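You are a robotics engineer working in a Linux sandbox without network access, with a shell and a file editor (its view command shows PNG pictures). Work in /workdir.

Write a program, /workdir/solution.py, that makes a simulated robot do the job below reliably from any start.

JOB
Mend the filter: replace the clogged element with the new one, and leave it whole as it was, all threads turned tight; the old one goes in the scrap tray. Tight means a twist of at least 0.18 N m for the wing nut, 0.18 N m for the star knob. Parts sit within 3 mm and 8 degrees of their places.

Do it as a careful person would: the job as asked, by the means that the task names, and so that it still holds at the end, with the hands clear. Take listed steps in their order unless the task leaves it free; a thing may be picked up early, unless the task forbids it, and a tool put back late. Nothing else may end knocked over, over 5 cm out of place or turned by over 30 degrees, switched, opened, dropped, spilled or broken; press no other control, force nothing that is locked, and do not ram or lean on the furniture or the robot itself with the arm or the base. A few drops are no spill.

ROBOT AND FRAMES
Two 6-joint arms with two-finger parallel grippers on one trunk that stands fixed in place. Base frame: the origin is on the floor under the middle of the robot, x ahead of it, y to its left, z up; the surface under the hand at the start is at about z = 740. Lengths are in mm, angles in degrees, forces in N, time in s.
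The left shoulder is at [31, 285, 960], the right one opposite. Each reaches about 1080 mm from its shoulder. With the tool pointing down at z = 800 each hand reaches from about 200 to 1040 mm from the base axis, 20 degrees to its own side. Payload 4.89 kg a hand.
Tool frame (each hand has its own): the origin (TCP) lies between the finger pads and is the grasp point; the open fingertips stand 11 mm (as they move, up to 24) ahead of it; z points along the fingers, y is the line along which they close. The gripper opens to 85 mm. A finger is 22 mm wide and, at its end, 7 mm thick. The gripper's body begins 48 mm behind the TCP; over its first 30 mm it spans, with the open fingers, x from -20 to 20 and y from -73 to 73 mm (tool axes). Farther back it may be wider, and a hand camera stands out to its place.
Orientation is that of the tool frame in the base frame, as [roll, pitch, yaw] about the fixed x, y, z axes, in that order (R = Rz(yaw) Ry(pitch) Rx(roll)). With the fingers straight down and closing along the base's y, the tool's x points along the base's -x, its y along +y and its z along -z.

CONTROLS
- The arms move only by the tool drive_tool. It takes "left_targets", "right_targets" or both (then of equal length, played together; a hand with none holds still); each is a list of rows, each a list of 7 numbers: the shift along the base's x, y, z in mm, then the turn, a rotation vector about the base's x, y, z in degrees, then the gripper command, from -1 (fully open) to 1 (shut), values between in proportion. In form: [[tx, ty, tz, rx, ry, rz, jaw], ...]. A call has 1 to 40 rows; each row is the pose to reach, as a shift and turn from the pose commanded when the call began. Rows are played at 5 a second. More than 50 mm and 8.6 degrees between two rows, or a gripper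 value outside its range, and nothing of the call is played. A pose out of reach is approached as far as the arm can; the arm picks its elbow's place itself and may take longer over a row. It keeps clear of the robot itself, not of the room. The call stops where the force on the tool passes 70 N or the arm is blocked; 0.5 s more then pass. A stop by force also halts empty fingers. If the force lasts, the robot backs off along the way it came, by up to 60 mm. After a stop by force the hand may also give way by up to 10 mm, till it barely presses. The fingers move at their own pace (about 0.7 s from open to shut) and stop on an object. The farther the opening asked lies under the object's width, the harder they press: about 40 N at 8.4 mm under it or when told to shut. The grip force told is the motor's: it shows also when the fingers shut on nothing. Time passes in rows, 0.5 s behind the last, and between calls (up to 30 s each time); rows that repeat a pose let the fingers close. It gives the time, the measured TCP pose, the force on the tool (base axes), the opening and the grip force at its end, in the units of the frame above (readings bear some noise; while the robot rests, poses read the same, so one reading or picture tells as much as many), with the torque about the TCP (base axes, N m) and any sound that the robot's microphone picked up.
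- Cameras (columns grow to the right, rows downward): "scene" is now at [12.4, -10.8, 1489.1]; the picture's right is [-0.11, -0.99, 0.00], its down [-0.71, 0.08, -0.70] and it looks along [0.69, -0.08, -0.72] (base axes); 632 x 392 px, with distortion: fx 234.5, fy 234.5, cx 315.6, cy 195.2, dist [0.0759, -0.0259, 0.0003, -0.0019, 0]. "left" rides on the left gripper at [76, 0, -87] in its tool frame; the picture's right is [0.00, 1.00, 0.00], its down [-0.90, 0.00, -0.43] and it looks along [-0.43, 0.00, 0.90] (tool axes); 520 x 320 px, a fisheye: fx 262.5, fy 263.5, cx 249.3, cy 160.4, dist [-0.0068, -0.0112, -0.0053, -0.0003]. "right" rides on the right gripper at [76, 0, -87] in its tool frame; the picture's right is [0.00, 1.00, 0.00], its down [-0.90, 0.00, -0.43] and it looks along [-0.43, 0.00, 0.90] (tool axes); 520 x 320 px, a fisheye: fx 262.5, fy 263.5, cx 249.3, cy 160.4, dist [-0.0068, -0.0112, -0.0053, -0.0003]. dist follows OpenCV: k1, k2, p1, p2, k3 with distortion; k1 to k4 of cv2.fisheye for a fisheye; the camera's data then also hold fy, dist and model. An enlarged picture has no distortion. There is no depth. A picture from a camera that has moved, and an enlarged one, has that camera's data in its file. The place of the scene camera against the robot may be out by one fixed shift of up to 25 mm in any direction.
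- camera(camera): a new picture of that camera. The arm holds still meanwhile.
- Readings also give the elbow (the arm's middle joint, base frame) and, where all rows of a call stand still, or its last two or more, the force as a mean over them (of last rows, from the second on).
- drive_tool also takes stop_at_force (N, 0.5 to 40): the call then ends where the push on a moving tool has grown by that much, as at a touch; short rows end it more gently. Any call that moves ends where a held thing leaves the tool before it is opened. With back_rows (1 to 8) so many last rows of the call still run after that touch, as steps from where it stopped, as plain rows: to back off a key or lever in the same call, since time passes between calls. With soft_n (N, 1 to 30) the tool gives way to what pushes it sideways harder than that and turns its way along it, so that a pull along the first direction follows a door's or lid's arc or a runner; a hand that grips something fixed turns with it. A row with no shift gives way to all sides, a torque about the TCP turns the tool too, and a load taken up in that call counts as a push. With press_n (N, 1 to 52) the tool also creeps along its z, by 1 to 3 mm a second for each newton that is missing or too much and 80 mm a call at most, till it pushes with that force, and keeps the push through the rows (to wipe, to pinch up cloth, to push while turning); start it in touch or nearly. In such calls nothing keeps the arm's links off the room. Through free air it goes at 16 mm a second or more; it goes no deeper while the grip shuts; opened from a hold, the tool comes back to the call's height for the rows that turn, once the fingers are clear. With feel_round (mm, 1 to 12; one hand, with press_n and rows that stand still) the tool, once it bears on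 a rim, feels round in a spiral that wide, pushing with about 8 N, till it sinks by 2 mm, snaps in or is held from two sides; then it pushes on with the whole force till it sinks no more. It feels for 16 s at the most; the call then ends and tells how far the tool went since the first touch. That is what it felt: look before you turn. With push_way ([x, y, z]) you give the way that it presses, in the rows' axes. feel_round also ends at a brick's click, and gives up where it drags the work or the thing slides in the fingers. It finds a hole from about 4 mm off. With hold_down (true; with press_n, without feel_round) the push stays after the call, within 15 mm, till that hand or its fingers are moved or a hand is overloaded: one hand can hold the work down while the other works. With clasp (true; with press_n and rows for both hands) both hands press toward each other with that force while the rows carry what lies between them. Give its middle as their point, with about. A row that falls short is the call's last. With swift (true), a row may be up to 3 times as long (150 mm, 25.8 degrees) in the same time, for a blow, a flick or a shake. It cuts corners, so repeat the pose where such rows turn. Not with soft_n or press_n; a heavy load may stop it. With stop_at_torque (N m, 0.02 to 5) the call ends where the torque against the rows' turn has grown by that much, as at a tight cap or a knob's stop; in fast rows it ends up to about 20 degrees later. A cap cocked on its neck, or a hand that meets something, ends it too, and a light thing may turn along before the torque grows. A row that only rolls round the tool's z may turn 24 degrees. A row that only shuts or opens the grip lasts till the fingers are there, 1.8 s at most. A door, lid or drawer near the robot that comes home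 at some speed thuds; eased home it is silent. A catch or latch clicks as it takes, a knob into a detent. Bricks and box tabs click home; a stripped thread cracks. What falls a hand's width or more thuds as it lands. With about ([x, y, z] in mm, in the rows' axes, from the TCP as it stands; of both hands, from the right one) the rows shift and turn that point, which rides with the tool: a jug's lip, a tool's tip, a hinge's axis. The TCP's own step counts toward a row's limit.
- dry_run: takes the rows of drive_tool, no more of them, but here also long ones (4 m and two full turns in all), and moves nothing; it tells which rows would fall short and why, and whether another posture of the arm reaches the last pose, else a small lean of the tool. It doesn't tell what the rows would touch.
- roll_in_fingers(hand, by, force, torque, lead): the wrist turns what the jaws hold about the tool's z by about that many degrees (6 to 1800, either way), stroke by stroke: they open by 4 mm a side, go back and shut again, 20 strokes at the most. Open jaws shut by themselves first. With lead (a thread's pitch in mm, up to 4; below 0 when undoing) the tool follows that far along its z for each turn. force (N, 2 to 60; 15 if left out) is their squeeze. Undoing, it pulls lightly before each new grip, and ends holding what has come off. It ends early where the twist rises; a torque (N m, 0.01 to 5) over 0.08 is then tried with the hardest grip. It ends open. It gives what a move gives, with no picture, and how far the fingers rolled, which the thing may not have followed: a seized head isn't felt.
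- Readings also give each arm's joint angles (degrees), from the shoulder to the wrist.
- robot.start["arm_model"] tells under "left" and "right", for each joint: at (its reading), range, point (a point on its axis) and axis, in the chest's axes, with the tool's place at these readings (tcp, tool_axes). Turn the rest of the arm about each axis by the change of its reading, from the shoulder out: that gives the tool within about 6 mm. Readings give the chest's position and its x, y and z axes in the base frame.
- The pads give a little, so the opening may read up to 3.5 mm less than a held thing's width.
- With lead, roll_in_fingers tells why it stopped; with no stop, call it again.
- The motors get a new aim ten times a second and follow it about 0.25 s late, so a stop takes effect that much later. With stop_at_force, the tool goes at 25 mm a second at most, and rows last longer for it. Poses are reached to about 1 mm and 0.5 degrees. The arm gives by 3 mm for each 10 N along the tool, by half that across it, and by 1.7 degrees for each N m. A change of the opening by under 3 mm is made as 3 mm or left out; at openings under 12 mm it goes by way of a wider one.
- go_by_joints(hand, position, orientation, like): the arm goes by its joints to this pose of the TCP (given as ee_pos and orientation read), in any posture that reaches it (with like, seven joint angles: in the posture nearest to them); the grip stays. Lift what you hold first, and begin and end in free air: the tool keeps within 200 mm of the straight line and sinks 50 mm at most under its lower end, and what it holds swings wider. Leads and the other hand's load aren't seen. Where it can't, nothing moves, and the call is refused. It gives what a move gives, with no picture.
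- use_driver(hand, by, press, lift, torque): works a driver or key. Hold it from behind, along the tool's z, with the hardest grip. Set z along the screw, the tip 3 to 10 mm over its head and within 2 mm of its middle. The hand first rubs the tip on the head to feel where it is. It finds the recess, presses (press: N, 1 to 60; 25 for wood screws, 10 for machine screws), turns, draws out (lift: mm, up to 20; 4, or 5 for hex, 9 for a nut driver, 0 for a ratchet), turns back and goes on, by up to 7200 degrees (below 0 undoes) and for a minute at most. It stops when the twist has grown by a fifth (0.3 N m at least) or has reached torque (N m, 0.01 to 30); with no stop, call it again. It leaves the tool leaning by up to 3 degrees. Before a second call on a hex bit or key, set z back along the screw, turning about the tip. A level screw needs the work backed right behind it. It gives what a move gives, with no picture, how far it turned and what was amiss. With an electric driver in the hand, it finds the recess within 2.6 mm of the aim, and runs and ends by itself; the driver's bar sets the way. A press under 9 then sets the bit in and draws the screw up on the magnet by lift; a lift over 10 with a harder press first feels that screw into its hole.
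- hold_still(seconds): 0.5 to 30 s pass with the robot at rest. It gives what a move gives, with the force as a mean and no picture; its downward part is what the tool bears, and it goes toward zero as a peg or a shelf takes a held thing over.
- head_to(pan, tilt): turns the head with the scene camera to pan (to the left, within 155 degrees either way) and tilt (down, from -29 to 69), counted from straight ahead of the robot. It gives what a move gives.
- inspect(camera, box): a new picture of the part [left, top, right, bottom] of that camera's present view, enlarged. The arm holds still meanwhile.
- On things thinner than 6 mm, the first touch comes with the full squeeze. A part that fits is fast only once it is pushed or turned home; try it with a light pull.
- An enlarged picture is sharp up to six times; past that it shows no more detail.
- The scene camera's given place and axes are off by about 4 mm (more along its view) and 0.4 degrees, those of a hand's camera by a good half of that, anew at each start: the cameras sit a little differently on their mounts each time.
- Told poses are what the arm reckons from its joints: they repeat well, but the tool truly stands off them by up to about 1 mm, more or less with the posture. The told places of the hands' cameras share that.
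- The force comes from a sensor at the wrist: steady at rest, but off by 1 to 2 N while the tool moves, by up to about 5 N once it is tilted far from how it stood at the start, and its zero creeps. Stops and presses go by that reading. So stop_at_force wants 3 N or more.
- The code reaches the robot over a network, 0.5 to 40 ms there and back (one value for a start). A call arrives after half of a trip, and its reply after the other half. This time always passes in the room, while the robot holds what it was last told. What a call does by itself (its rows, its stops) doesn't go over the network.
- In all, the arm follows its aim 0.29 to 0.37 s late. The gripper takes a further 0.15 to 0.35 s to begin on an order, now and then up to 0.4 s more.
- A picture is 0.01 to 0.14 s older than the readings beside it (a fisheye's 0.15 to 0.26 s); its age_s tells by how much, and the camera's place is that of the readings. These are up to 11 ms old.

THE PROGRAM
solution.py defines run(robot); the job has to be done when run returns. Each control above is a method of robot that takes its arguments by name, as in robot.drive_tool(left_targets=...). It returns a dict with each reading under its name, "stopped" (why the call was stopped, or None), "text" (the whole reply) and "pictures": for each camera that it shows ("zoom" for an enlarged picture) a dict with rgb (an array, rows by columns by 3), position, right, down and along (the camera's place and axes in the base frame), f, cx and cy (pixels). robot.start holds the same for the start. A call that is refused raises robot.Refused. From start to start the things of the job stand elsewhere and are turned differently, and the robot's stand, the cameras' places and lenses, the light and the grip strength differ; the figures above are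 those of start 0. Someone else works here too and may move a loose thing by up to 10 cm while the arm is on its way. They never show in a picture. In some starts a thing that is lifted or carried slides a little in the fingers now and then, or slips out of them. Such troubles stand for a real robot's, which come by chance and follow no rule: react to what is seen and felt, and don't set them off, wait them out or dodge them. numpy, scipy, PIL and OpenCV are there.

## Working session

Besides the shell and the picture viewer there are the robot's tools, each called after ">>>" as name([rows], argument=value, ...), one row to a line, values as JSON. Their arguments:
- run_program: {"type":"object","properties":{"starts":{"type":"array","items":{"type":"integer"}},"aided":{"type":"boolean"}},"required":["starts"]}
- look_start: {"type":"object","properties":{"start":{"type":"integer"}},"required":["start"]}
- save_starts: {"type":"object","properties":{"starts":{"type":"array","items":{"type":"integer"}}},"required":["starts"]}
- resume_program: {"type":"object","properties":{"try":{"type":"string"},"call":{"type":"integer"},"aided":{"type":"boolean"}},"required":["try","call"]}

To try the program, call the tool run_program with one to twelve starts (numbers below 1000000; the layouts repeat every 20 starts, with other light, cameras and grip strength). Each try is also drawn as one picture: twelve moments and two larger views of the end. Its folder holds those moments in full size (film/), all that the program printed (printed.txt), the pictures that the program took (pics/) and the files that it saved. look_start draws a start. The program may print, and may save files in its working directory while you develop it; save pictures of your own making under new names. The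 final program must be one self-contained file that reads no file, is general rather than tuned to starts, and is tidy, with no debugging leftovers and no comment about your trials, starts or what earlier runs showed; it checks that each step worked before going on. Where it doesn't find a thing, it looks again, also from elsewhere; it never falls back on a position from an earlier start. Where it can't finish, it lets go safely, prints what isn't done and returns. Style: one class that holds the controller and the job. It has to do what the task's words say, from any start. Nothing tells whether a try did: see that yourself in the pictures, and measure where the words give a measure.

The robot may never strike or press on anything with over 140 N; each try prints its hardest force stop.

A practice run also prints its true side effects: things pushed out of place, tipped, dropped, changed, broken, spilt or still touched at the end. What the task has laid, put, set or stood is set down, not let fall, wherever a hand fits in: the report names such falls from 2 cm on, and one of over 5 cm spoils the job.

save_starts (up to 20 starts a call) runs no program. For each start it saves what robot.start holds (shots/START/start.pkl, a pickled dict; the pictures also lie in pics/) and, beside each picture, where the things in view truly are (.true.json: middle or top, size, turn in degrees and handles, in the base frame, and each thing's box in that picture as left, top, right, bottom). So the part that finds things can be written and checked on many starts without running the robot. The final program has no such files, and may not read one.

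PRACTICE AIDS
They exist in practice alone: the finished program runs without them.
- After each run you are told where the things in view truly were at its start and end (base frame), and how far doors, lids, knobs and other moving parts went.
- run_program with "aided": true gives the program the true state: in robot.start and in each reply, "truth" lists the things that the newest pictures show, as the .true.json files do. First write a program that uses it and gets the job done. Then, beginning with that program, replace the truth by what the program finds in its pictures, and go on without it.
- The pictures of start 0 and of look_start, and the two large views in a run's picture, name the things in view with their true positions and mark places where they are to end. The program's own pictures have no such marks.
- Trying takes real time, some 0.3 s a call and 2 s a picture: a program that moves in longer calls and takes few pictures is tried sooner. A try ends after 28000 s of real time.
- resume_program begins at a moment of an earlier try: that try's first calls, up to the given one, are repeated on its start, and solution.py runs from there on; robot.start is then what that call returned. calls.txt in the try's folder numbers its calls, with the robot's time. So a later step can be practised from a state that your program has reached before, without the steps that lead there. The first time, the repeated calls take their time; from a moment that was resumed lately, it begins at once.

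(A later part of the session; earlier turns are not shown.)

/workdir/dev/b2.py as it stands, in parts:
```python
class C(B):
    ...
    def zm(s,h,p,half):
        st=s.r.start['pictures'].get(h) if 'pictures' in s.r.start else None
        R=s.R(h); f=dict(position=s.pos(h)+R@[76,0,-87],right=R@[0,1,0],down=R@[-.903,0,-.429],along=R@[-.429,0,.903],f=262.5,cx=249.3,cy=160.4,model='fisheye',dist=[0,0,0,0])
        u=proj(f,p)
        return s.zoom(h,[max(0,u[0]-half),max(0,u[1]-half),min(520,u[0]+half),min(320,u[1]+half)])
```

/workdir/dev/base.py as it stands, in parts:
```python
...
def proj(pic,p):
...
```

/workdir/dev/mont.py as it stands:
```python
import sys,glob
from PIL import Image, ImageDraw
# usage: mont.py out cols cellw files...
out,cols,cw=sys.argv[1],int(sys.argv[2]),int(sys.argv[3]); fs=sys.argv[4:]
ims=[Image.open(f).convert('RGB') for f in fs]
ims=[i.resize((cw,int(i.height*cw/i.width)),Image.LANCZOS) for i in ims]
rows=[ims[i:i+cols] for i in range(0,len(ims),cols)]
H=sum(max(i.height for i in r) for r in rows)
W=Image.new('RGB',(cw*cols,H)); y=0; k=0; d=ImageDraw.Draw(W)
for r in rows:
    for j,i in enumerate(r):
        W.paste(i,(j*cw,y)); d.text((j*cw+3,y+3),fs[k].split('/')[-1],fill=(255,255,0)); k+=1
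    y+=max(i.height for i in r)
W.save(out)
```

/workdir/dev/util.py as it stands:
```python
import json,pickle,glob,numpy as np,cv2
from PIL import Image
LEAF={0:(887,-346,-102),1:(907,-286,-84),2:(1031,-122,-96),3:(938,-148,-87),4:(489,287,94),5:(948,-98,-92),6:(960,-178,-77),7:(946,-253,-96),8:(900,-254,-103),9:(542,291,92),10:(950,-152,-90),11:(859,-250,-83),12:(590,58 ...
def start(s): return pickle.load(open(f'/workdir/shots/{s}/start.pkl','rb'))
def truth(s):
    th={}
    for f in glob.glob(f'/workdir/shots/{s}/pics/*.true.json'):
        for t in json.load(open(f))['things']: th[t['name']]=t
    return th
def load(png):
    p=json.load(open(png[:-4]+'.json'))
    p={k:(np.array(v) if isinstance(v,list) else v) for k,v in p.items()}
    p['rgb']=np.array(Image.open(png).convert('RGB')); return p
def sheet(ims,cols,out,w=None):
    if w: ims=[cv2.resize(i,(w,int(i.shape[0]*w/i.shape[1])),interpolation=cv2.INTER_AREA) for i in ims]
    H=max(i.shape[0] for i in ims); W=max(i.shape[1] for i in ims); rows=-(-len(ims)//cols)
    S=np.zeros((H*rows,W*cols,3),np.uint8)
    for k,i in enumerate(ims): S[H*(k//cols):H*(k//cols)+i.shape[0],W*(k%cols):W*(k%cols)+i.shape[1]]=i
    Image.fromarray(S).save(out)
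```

View /workdir/pics/m.png

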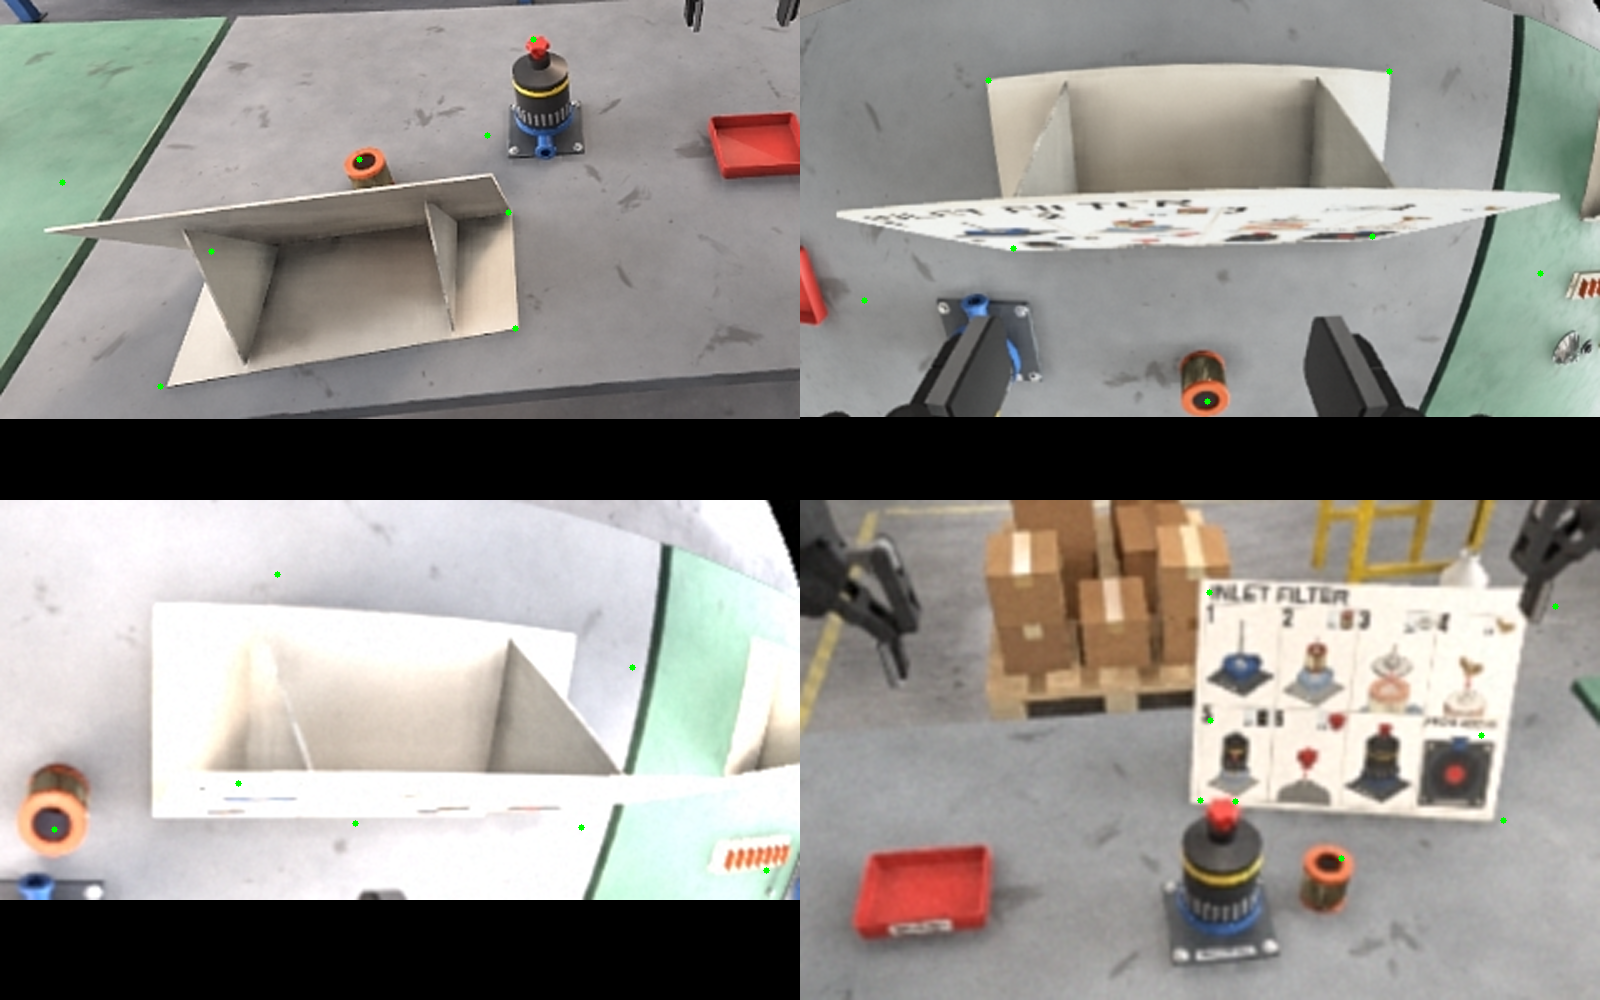

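```bash
cd /workdir; ls runs/009_start12/film; python3 dev/mont.py pics/m.png 4 400 runs/009_start12/film/0[0-7]*.png; python3 - <<'E'
import sys; sys.path.insert(0,'dev')
from util import *; from base import proj
from scipy.optimize import least_squares
p=start(9)['pictures']['left']; box=np.array([40,20]); k=800/460
x,y,a=LEAF[9]; a=np.radians(a)
u=np.array([np.cos(a),np.sin(a),0]); v=np.array([np.sin(a),-np.cos(a),0]); C=np.array([x,y,740.]); Z=np.array([0,0,1])
obs=(np.array([[837-800,213],[1558-800,196]])+.5)/k-.5+box
r=least_squares(lambda q:np.concatenate([proj(p,C+u*i+v*q[0]+Z*q[1])-o for i,o in zip((-210,210),obs)]),[0,265]); print(r.x,r.fun)
E
```

```text
00_0s.png
01_6s.png
02_6s.png
03_12s.png
04_12s.png
05_18s.png
06_18s.png
07_24s.png
08_24s.png
09_29s.png
10_29s.png
11_32s.png
[-53.83 263.26] [ 1.16  0.94  1.17 -1.13]
```

View /workdir/pics/m.png

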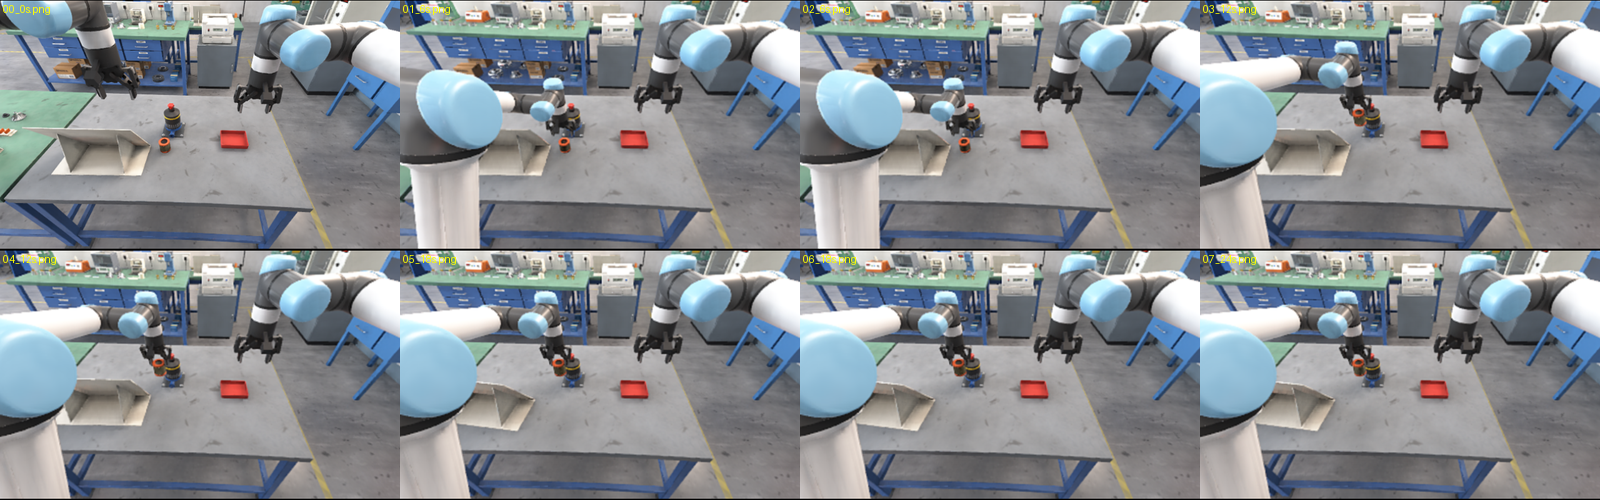

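```bash
cd /workdir; python3 - <<'E'
import sys; sys.path.insert(0,'dev')
from util import *; from base import proj
def hsv(p,pts):
    uv=np.round(proj(p,pts)).astype(int); H,W=p['rgb'].shape[:2]
    if (uv<0).any() or (uv[:,0]>=W).any() or (uv[:,1]>=H).any(): return None
    c=np.median(p['rgb'][uv[:,1],uv[:,0]],0).astype(np.float32)/255
    h=cv2.cvtColor(c[None,None],cv2.COLOR_RGB2HSV)[0,0]; return '%4d %.2f %.2f'%((h[0]+180)%360-180,h[1],h[2])
a=np.linspace(0,6.28,24); ring=np.c_[np.cos(a),np.sin(a),0*a]
for s in range(20):
    st=start(s); t=truth(s); out=[]
    for c in('left','right'):
        p=st['pictures'][c]
        K=np.array(t['star knob']['centre']); E=np.array(t['new element']['centre']); T=np.array(t['scrap']['top'])
        out.append(' | '.join(str(hsv(p,q)) for q in (K+[0,0,13]+ring*7,E+[0,0,32]+ring*23,T+ring*30,(T+K)/2*[1,1,0]+[-60,0,740]+ring*30)))
    print(s,' || '.join(out))
E
```

```text
0    2 0.60 0.95 |   18 0.46 0.84 |    3 0.67 0.81 | -163 0.05 0.61 ||    4 0.69 1.00 |   18 0.64 0.97 |    4 0.74 0.90 |   33 0.07 0.63
1    6 0.59 0.99 |   24 0.48 0.91 |    6 0.66 1.00 |   35 0.12 0.81 ||    5 0.62 1.00 |   19 0.62 1.00 |    6 0.66 1.00 |   35 0.13 0.83
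2   27 0.20 0.21 |   20 0.49 0.98 |    5 0.65 1.00 |   27 0.12 0.82 ||   38 0.08 0.27 |   19 0.51 0.93 |    4 0.69 0.98 |   32 0.06 0.70
3    7 0.57 0.98 |   21 0.48 0.97 |    6 0.72 1.00 |   27 0.18 0.78 ||    5 0.67 0.98 |   18 0.65 0.95 |    5 0.76 0.89 |   37 0.12 0.62
4   10 0.32 0.93 |   16 0.62 0.88 |    3 0.67 0.76 |    0 0.04 0.56 ||    7 0.10 0.15 |   16 0.47 0.85 |    3 0.69 0.87 |  -39 0.03 0.61
5    2 0.68 0.89 |   13 0.51 0.80 |    2 0.70 0.75 | -142 0.06 0.54 ||    2 0.66 0.91 |   15 0.62 0.88 |    1 0.71 0.77 | -127 0.06 0.54
6    7 0.50 1.00 |   14 0.54 0.99 |    5 0.67 1.00 |   20 0.17 0.83 ||    3 0.62 1.00 |   17 0.56 0.98 |    3 0.71 1.00 |  -29 0.01 0.72
7    4 0.48 0.99 |   20 0.39 0.95 |    4 0.57 0.98 |   34 0.03 0.84 ||   55 0.06 0.40 |   22 0.42 0.91 |    5 0.64 0.93 |   82 0.02 0.71
8    2 0.45 1.00 |   20 0.34 0.94 |    3 0.59 1.00 | -158 0.04 0.82 ||    3 0.58 0.95 |   19 0.45 0.98 |    3 0.66 0.92 | -164 0.02 0.70
9   35 0.06 0.15 |   17 0.60 0.89 |    3 0.73 0.84 |  179 0.00 0.60 ||   23 0.09 0.22 |   17 0.48 0.99 |    3 0.72 0.97 |   22 0.04 0.70
10    3 0.63 1.00 |   14 0.42 0.99 |    2 0.70 0.98 |  -80 0.04 0.67 ||    0 0.61 0.94 |   20 0.48 0.82 |    1 0.70 0.90 | -126 0.06 0.62
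11    4 0.44 1.00 | None |    4 0.69 0.91 |   35 0.05 0.63 ||    4 0.58 0.99 |   28 0.49 0.77 |    3 0.72 0.98 |    9 0.04 0.67
12    5 0.40 0.99 |   26 0.40 0.99 |    8 0.35 1.00 |    0 0.01 1.00 ||  -29 0.07 0.12 |   19 0.39 0.86 |    3 0.60 0.95 | -129 0.03 0.76
13    2 0.63 0.95 |    6 0.60 0.87 |    2 0.68 0.79 | -138 0.05 0.56 ||   29 0.05 0.31 |   18 0.61 0.84 |    3 0.73 0.80 |   12 0.02 0.54
14    4 0.57 0.97 |   19 0.54 0.94 |    3 0.68 0.94 |  155 0.01 0.70 ||    5 0.24 0.18 |   19 0.46 0.96 |    3 0.67 1.00 |   44 0.02 0.77
15    5 0.65 1.00 |   18 0.60 0.99 |    5 0.71 1.00 |   52 0.07 0.70 ||    3 0.68 0.91 |   17 0.67 0.90 |    4 0.72 0.88 |   36 0.08 0.59
16    2 0.68 1.00 |   14 0.50 0.94 |    2 0.69 0.86 | -128 0.05 0.59 ||    2 0.67 0.79 |   16 0.60 0.76 |    2 0.72 0.68 | -128 0.03 0.48
17    3 0.72 0.95 |   16 0.53 0.89 |    3 0.71 0.80 |   84 0.02 0.56 ||   25 0.09 0.30 |   16 0.65 0.86 |    4 0.74 0.77 |   38 0.04 0.52
18  -34 0.05 0.28 |   17 0.56 0.92 |    4 0.63 0.93 |    0 0.02 0.71 ||    3 0.56 0.90 |   17 0.40 0.83 |    4 0.62 0.94 |  -25 0.02 0.69
19    3 0.64 0.84 |   23 0.25 0.81 |    4 0.70 0.79 |  100 0.02 0.55 ||    5 0.62 0.99 |   20 0.57 0.99 |    4 0.71 0.97 |  131 0.01 0.67
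```

```bash
cd /workdir; cat > dev/vis.py <<'E'
import math
import re
from types import SimpleNamespace

import cv2
import numpy as np
from scipy.optimize import least_squares
from scipy.spatial.transform import Rotation

UP = np.array([0.0, 0.0, 1.0])
DOWN = np.diag([-1.0, 1.0, -1.0])


def turn(axis, degrees):
    return Rotation.from_euler(axis, degrees, degrees=True).as_matrix()


def project(pic, points):
    """Pixels of base-frame points; far outside the picture for points behind the camera."""
    axes = np.array([pic["right"], pic["down"], pic["along"]], dtype=points.dtype)
    x, y, z = np.moveaxis((points - np.asarray(pic["position"], points.dtype)) @ axes.T, -1, 0)
    r = np.maximum(np.hypot(x, y), 1e-6)
    k = [float(v) for v in pic.get("dist", [])]
    if pic.get("model") == "fisheye":
        angle = np.arctan2(r, z)
        a2 = np.minimum(angle * angle, 1.5)
        gain = angle * (1 + a2 * (k[0] + a2 * (k[1] + a2 * (k[2] + a2 * k[3])))) / r
    else:
        gain = 1 / np.maximum(z, 1e-3 * r)
        if k:
            r2 = np.minimum((r * gain) ** 2, 3.0)
            gain = gain * (1 + r2 * (k[0] + r2 * k[1]))
    return np.stack([pic["cx"] + pic["f"] * gain * x,
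                     pic["cy"] + pic.get("fy", pic["f"]) * gain * y], -1)


def sample(image, pixels):
    """Bilinear values of an image at pixels of any shape; zero outside."""
    flat = np.clip(pixels.reshape(-1, 2), -9, 9999).astype(np.float32)
    count = len(flat)
    flat = np.resize(flat, (-(-count // 512), 512, 2))
    values = cv2.remap(image, flat, None, cv2.INTER_LINEAR)
    return values.reshape((-1,) + image.shape[2:])[:count].reshape(pixels.shape[:-1] + image.shape[2:])


def ramp(value, low, high):
    return np.clip((value - low) / (high - low), 0, 1).astype(np.float32)


def tints(pic):
    """Maps from 0 to 1 of the colours that the things have, with the colour cast taken out."""
    if "tints" not in pic:
        rgb = pic["rgb"].astype(np.float32) / 255
        top, low = rgb.max(2), rgb.min(2)
        grey = (top - low < 0.25 * top) & (top > 0.15) & (top < 0.97)
        if grey.mean() > 0.02:
            cast = np.median(rgb[grey] / rgb[grey].mean(1, keepdims=True), 0)
            rgb = np.where(low[..., None] > 0.95, rgb, rgb / cast).astype(np.float32)
        hue, sat, val = cv2.split(cv2.cvtColor(rgb, cv2.COLOR_RGB2HSV))
        hue = (hue + 90) % 360 - 90
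        vivid = ramp(sat, 0.15, 0.33) * ramp(val, 0.1, 0.2)
        pic["tints"] = {
            "red": vivid * ramp(hue, -22, -12) * ramp(hue, 12, 7),
            "orange": vivid * ramp(hue, 6, 11) * ramp(hue, 40, 31),
            "yellow": vivid * ramp(hue, 26, 34) * ramp(hue, 72, 62),
            "blue": vivid * ramp(hue, 190, 202) * ramp(hue, 245, 232),
            "dark": ramp(val / np.percentile(val, 75), 0.75, 0.5),
        }
    return pic["tints"]


def edge_map(pic, sigma):
    """Colour gradients of a picture (xx, xy, yy products), much the same in light and shade."""
    if ("edges", sigma) not in pic:
        level = cv2.GaussianBlur(np.sqrt(pic["rgb"].astype(np.float32) / 255 + 0.02), (0, 0), sigma)
        gx = cv2.Sobel(level, cv2.CV_32F, 1, 0, scale=sigma / 8)
        gy = cv2.Sobel(level, cv2.CV_32F, 0, 1, scale=sigma / 8)
        pic["edges", sigma] = np.dstack([(gx * gx).mean(2), (gx * gy).mean(2), (gy * gy).mean(2)])
    return pic["edges", sigma]


def across(pic, points, tangents):
    """Pixels of points on a curve, and the curve's unit normals in the picture."""
    pixels = project(pic, points)
    along = project(pic, points + tangents) - pixels
    along /= np.maximum(np.linalg.norm(along, axis=-1, keepdims=True), 1e-9)
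    return pixels, np.stack([-along[..., 1], along[..., 0]], -1)


def edge_strength(pic, sigma, pixels, normals):
    """How much more the picture changes along the normals than square to them."""
    xx, xy, yy = np.moveaxis(sample(edge_map(pic, sigma), pixels), -1, 0)
    nx, ny = normals[..., 0], normals[..., 1]
    normal = xx * nx * nx + 2 * xy * nx * ny + yy * ny * ny
    return np.sqrt(np.maximum(normal - 3 * (xx + yy - normal), 0))


def edge_score(pic, sigma, points, tangents):
    """From 0 to 1 for each point of a curve: whether the picture has an edge along it there."""
    strength = edge_strength(pic, sigma, *across(pic, points, tangents))
    return strength / (strength + 0.012)


def polyline(corners, spacing):
    """Rows of point, tangent and facing (none: seen from all sides) along straight edges."""
    rows = []
    for a, b in zip(np.array(corners[:-1], float), np.array(corners[1:], float)):
        length = np.linalg.norm(b - a)
        count = max(1, round(length / spacing))
        rows += [[a + (b - a) * (i + 0.5) / count, (b - a) / length, UP] for i in range(count)]
    return np.array(rows)


def ring(radius, z, count=12, start=0, end=360):
    angle = np.radians(start + (end - start) * (np.arange(count) + 0.5) / count)
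    return np.stack([radius * np.cos(angle), radius * np.sin(angle), np.full(count, float(z))], -1)


def grid(centre, reach, step):
    offsets = np.arange(-reach, reach + 1e-6, step)
    return (np.stack(np.meshgrid(offsets, offsets, [0.0], indexing="ij"), -1)[:, :, 0] + centre).astype(np.float32)


LEAFLET_CORNERS = np.array([[u, v, z] for u in (-210, 210) for v, z in ((-96, 0), (54, 265), (96, 0))], float)
LEAFLET_EDGES = polyline(LEAFLET_CORNERS[[0, 1, 4, 3, 0, 2, 5, 3]], 45)
E
cat > dev/t_leaf.py <<'E'
import sys,time; sys.path.insert(0,'/workdir/dev')
from util import *; from vis import *
def find(pics,F):
    places=grid(F,600,15); yaws=np.arange(-180,180,7.5); best=[]
    tot=np.zeros((len(yaws),)+places.shape[:2],np.float32)
    for pic in pics:
        for i,a in enumerate(yaws):
            e=(LEAFLET_EDGES@turn('z',a).T).astype(np.float32)
            s=edge_score(pic,2.0,places[:,:,None]+e[:,0],e[:,1]*5).mean(-1)
            tot[i]+=cv2.dilate(s,np.ones((3,3))) if pic['model']!='fisheye' else s
    i,j,k=np.unravel_index(tot.argmax(),tot.shape)
    far=np.linalg.norm(places-places[j,k],axis=-1)>90
    return places[j,k],yaws[i],tot.max(),tot[:,far].max()
for s in range(20):
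    t=time.time(); st=start(s); F=np.array(truth(s)['star knob']['centre'])*[1,1,0]+[0,0,740]
    print(s,find(list(st['pictures'].values()),F),LEAF.get(s),round(time.time()-t,1))
E
python3 dev/t_leaf.py
```

```text
0 (array([ 875., -340.,  740.], dtype=float32), np.float64(-97.5), np.float32(1.3719649), np.float32(0.9569255)) (887, -346, -102) 6.1
1 (array([ 905., -290.,  740.], dtype=float32), np.float64(-82.5), np.float32(1.2824457), np.float32(0.9040693)) (907, -286, -84) 6.9
2 (array([1020., -125.,  740.], dtype=float32), np.float64(-97.5), np.float32(1.0076698), np.float32(0.8724287)) (1031, -122, -96) 8.4
3 (array([ 935., -150.,  740.], dtype=float32), np.float64(-82.5), np.float32(1.2777936), np.float32(0.9123695)) (938, -148, -87) 8.2
4 (array([480., 285., 740.], dtype=float32), np.float64(97.5), np.float32(1.1554441), np.float32(0.94377387)) (489, 287, 94) 5.6
5 (array([ 955., -100.,  740.], dtype=float32), np.float64(-90.0), np.float32(1.2593862), np.float32(0.9056921)) (948, -98, -92) 5.7
6 (array([ 955., -175.,  740.], dtype=float32), np.float64(-75.0), np.float32(1.1116058), np.float32(0.93361294)) (960, -178, -77) 5.6
7 (array([ 940., -250.,  740.], dtype=float32), np.float64(-97.5), np.float32(1.2315452), np.float32(0.86199343)) (946, -253, -96) 5.8
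8 (array([ 890., -250.,  740.], dtype=float32), np.float64(-105.0), np.float32(1.3261881), np.float32(0.8769065)) (900, -254, -103) 6.0
9 (array([540., 300., 740.], dtype=float32), np.float64(90.0), np.float32(1.5765251), np.float32(1.0996392)) (542, 291, 92) 5.8
10 (array([ 950., -160.,  740.], dtype=float32), np.float64(-90.0), np.float32(1.2811878), np.float32(0.9231019)) (950, -152, -90) 6.8
11 (array([ 860., -250.,  740.], dtype=float32), np.float64(-82.5), np.float32(1.1700699), np.float32(0.851372)) (859, -250, -83) 5.8
12 (array([590., 495., 740.], dtype=float32), np.float64(90.0), np.float32(1.4014666), np.float32(1.0223916)) (590, 587, 83) 5.6
13 (array([ 990., -145.,  740.], dtype=float32), np.float64(-90.0), np.float32(1.2067693), np.float32(0.91345775)) None 5.7
14 (array([530., 200., 740.], dtype=float32), np.float64(82.5), np.float32(1.46671), np.float32(1.0486132)) (523, 209, 85) 6.1
15 (array([ 815., -355.,  740.], dtype=float32), np.float64(-90.0), np.float32(1.381715), np.float32(0.90561455)) (815, -346, -92) 6.0
16 (array([ 950., -295.,  740.], dtype=float32), np.float64(-105.0), np.float32(1.126265), np.float32(1.0131947)) None 6.1
17 (array([ 930., -185.,  740.], dtype=float32), np.float64(-82.5), np.float32(1.2726268), np.float32(0.8743305)) None 7.7
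18 (array([560., 320., 740.], dtype=float32), np.float64(82.5), np.float32(1.1402793), np.float32(0.9466163)) (567, 328, 80) 6.0
19 (array([ 940., -295.,  740.], dtype=float32), np.float64(-105.0), np.float32(1.1021287), np.float32(0.9215783)) None 6.1
```

```bash
cd /workdir && ls -la . dev runs && cat dev/vis.py && cat dev/t_leaf.py && cat dev/util.py
```

```text
.:
total 44
drwxr-xr-x  7 agent agent 4096 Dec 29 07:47 .
drwxr-xr-x 22 root  root  4096 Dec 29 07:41 ..
drwxr-xr-x  2 agent agent 4096 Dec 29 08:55 dev
drwxr-xr-x  2 agent agent 4096 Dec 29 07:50 pics
drwxr-xr-x 23 agent agent 4096 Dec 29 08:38 runs
drwxr-xr-x 22 agent agent 4096 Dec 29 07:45 shots
-rw-r--r--  1 agent agent 9024 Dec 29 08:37 solution.py
drwxr-xr-x  3 agent agent 4096 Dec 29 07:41 start0
-rw-r--r--  1 agent agent  967 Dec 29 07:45 summ.py

dev:
total 44
drwxr-xr-x 2 agent agent 4096 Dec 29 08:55 .
drwxr-xr-x 7 agent agent 4096 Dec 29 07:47 ..
-rw-r--r-- 1 agent agent 2943 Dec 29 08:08 b2.py
-rw-r--r-- 1 agent agent 1340 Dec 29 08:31 b3.py
-rw-r--r-- 1 agent agent 2937 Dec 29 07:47 base.py
-rw-r--r-- 1 agent agent 1804 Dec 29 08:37 e1.py
-rw-r--r-- 1 agent agent  628 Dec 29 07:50 mont.py
-rw-r--r-- 1 agent agent  873 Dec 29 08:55 t_leaf.py
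-rw-r--r-- 1 agent agent 1183 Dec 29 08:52 util.py
-rw-r--r-- 1 agent agent 5378 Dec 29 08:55 vis.py

runs:
total 92
drwxr-xr-x 23 agent agent 4096 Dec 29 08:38 .
drwxr-xr-x  7 agent agent 4096 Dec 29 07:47 ..
drwxr-xr-x  4 agent agent 4096 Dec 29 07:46 002_start0
drwxr-xr-x  4 agent agent 4096 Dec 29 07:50 003_start0
drwxr-xr-x  4 agent agent 4096 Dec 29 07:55 004_start0
drwxr-xr-x  4 agent agent 4096 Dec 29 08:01 005_start0
drwxr-xr-x  4 agent agent 4096 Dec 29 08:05 006_start0
drwxr-xr-x  4 agent agent 4096 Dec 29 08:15 007_start0
drwxr-xr-x  4 agent agent 4096 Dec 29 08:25 008_start0
drwxr-xr-x  4 agent agent 4096 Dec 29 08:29 009_start1
drwxr-xr-x  4 agent agent 4096 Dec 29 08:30 009_start10
drwxr-xr-x  4 agent agent 4096 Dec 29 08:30 009_start11
drwxr-xr-x  4 agent agent 4096 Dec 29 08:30 009_start12
drwxr-xr-x  4 agent agent 4096 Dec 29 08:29 009_start2
drwxr-xr-x  4 agent agent 4096 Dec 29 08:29 009_start3
drwxr-xr-x  4 agent agent 4096 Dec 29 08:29 009_start4
drwxr-xr-x  4 agent agent 4096 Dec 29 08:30 009_start5
drwxr-xr-x  4 agent agent 4096 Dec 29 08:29 009_start6
drwxr-xr-x  4 agent agent 4096 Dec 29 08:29 009_start7
drwxr-xr-x  4 agent agent 4096 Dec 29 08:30 009_start8
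drwxr-xr-x  4 agent agent 4096 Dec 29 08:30 009_start9
drwxr-xr-x  4 agent agent 4096 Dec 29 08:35 010_start0
drwxr-xr-x  4 agent agent 4096 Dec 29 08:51 011_start0
import math
import re
from types import SimpleNamespace

import cv2
import numpy as np
from scipy.optimize import least_squares
from scipy.spatial.transform import Rotation

UP = np.array([0.0, 0.0, 1.0])
DOWN = np.diag([-1.0, 1.0, -1.0])


def turn(axis, degrees):
    return Rotation.from_euler(axis, degrees, degrees=True).as_matrix()


def project(pic, points):
    """Pixels of base-frame points; far outside the picture for points behind the camera."""
    axes = np.array([pic["right"], pic["down"], pic["along"]], dtype=points.dtype)
    x, y, z = np.moveaxis((points - np.asarray(pic["position"], points.dtype)) @ axes.T, -1, 0)
    r = np.maximum(np.hypot(x, y), 1e-6)
    k = [float(v) for v in pic.get("dist", [])]
    if pic.get("model") == "fisheye":
        angle = np.arctan2(r, z)
        a2 = np.minimum(angle * angle, 1.5)
        gain = angle * (1 + a2 * (k[0] + a2 * (k[1] + a2 * (k[2] + a2 * k[3])))) / r
    else:
        gain = 1 / np.maximum(z, 1e-3 * r)
        if k:
            r2 = np.minimum((r * gain) ** 2, 3.0)
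            gain = gain * (1 + r2 * (k[0] + r2 * k[1]))
    return np.stack([pic["cx"] + pic["f"] * gain * x,
                     pic["cy"] + pic.get("fy", pic["f"]) * gain * y], -1)


def sample(image, pixels):
    """Bilinear values of an image at pixels of any shape; zero outside."""
    flat = np.clip(pixels.reshape(-1, 2), -9, 9999).astype(np.float32)
    count = len(flat)
    flat = np.resize(flat, (-(-count // 512), 512, 2))
    values = cv2.remap(image, flat, None, cv2.INTER_LINEAR)
    return values.reshape((-1,) + image.shape[2:])[:count].reshape(pixels.shape[:-1] + image.shape[2:])


def ramp(value, low, high):
    return np.clip((value - low) / (high - low), 0, 1).astype(np.float32)


def tints(pic):
    """Maps from 0 to 1 of the colours that the things have, with the colour cast taken out."""
    if "tints" not in pic:
        rgb = pic["rgb"].astype(np.float32) / 255
        top, low = rgb.max(2), rgb.min(2)
        grey = (top - low < 0.25 * top) & (top > 0.15) & (top < 0.97)
        if grey.mean() > 0.02:
            cast = np.median(rgb[grey] / rgb[grey].mean(1, keepdims=True), 0)
            rgb = np.where(low[..., None] > 0.95, rgb, rgb / cast).astype(np.float32)
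        hue, sat, val = cv2.split(cv2.cvtColor(rgb, cv2.COLOR_RGB2HSV))
        hue = (hue + 90) % 360 - 90
        vivid = ramp(sat, 0.15, 0.33) * ramp(val, 0.1, 0.2)
        pic["tints"] = {
            "red": vivid * ramp(hue, -22, -12) * ramp(hue, 12, 7),
            "orange": vivid * ramp(hue, 6, 11) * ramp(hue, 40, 31),
            "yellow": vivid * ramp(hue, 26, 34) * ramp(hue, 72, 62),
            "blue": vivid * ramp(hue, 190, 202) * ramp(hue, 245, 232),
            "dark": ramp(val / np.percentile(val, 75), 0.75, 0.5),
        }
    return pic["tints"]


def edge_map(pic, sigma):
    """Colour gradients of a picture (xx, xy, yy products), much the same in light and shade."""
    if ("edges", sigma) not in pic:
        level = cv2.GaussianBlur(np.sqrt(pic["rgb"].astype(np.float32) / 255 + 0.02), (0, 0), sigma)
        gx = cv2.Sobel(level, cv2.CV_32F, 1, 0, scale=sigma / 8)
        gy = cv2.Sobel(level, cv2.CV_32F, 0, 1, scale=sigma / 8)
        pic["edges", sigma] = np.dstack([(gx * gx).mean(2), (gx * gy).mean(2), (gy * gy).mean(2)])
    return pic["edges", sigma]


def across(pic, points, tangents):
    """Pixels of points on a curve, and the curve's unit normals in the picture."""
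    pixels = project(pic, points)
    along = project(pic, points + tangents) - pixels
    along /= np.maximum(np.linalg.norm(along, axis=-1, keepdims=True), 1e-9)
    return pixels, np.stack([-along[..., 1], along[..., 0]], -1)


def edge_strength(pic, sigma, pixels, normals):
    """How much more the picture changes along the normals than square to them."""
    xx, xy, yy = np.moveaxis(sample(edge_map(pic, sigma), pixels), -1, 0)
    nx, ny = normals[..., 0], normals[..., 1]
    normal = xx * nx * nx + 2 * xy * nx * ny + yy * ny * ny
    return np.sqrt(np.maximum(normal - 3 * (xx + yy - normal), 0))


def edge_score(pic, sigma, points, tangents):
    """From 0 to 1 for each point of a curve: whether the picture has an edge along it there."""
    strength = edge_strength(pic, sigma, *across(pic, points, tangents))
    return strength / (strength + 0.012)


def polyline(corners, spacing):
    """Rows of point, tangent and facing (none: seen from all sides) along straight edges."""
    rows = []
    for a, b in zip(np.array(corners[:-1], float), np.array(corners[1:], float)):
        length = np.linalg.norm(b - a)
        count = max(1, round(length / spacing))
        rows += [[a + (b - a) * (i + 0.5) / count, (b - a) / length, UP] for i in range(count)]
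    return np.array(rows)


def ring(radius, z, count=12, start=0, end=360):
    angle = np.radians(start + (end - start) * (np.arange(count) + 0.5) / count)
    return np.stack([radius * np.cos(angle), radius * np.sin(angle), np.full(count, float(z))], -1)


def grid(centre, reach, step):
    offsets = np.arange(-reach, reach + 1e-6, step)
    return (np.stack(np.meshgrid(offsets, offsets, [0.0], indexing="ij"), -1)[:, :, 0] + centre).astype(np.float32)


LEAFLET_CORNERS = np.array([[u, v, z] for u in (-210, 210) for v, z in ((-96, 0), (54, 265), (96, 0))], float)
LEAFLET_EDGES = polyline(LEAFLET_CORNERS[[0, 1, 4, 3, 0, 2, 5, 3]], 45)
import sys,time; sys.path.insert(0,'/workdir/dev')
from util import *; from vis import *
def find(pics,F):
    places=grid(F,600,15); yaws=np.arange(-180,180,7.5); best=[]
    tot=np.zeros((len(yaws),)+places.shape[:2],np.float32)
    for pic in pics:
        for i,a in enumerate(yaws):
            e=(LEAFLET_EDGES@turn('z',a).T).astype(np.float32)
            s=edge_score(pic,2.0,places[:,:,None]+e[:,0],e[:,1]*5).mean(-1)
            tot[i]+=cv2.dilate(s,np.ones((3,3))) if pic['model']!='fisheye' else s
    i,j,k=np.unravel_index(tot.argmax(),tot.shape)
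    far=np.linalg.norm(places-places[j,k],axis=-1)>90
    return places[j,k],yaws[i],tot.max(),tot[:,far].max()
for s in range(20):
    t=time.time(); st=start(s); F=np.array(truth(s)['star knob']['centre'])*[1,1,0]+[0,0,740]
    print(s,find(list(st['pictures'].values()),F),LEAF.get(s),round(time.time()-t,1))
import json,pickle,glob,numpy as np,cv2
from PIL import Image
LEAF={0:(887,-346,-102),1:(907,-286,-84),2:(1031,-122,-96),3:(938,-148,-87),4:(489,287,94),5:(948,-98,-92),6:(960,-178,-77),7:(946,-253,-96),8:(900,-254,-103),9:(542,291,92),10:(950,-152,-90),11:(859,-250,-83),12:(590,587,83),14:(523,209,85),15:(815,-346,-92),18:(567,328,80)}
def start(s): return pickle.load(open(f'/workdir/shots/{s}/start.pkl','rb'))
def truth(s):
    th={}
    for f in glob.glob(f'/workdir/shots/{s}/pics/*.true.json'):
        for t in json.load(open(f))['things']: th[t['name']]=t
    return th
def load(png):
    p=json.load(open(png[:-4]+'.json'))
    p={k:(np.array(v) if isinstance(v,list) else v) for k,v in p.items()}
    p['rgb']=np.array(Image.open(png).convert('RGB')); return p
def sheet(ims,cols,out,w=None):
    if w: ims=[cv2.resize(i,(w,int(i.shape[0]*w/i.shape[1])),interpolation=cv2.INTER_AREA) for i in ims]
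    H=max(i.shape[0] for i in ims); W=max(i.shape[1] for i in ims); rows=-(-len(ims)//cols)
    S=np.zeros((H*rows,W*cols,3),np.uint8)
    for k,i in enumerate(ims): S[H*(k//cols):H*(k//cols)+i.shape[0],W*(k%cols):W*(k%cols)+i.shape[1]]=i
    Image.fromarray(S).save(out)
```

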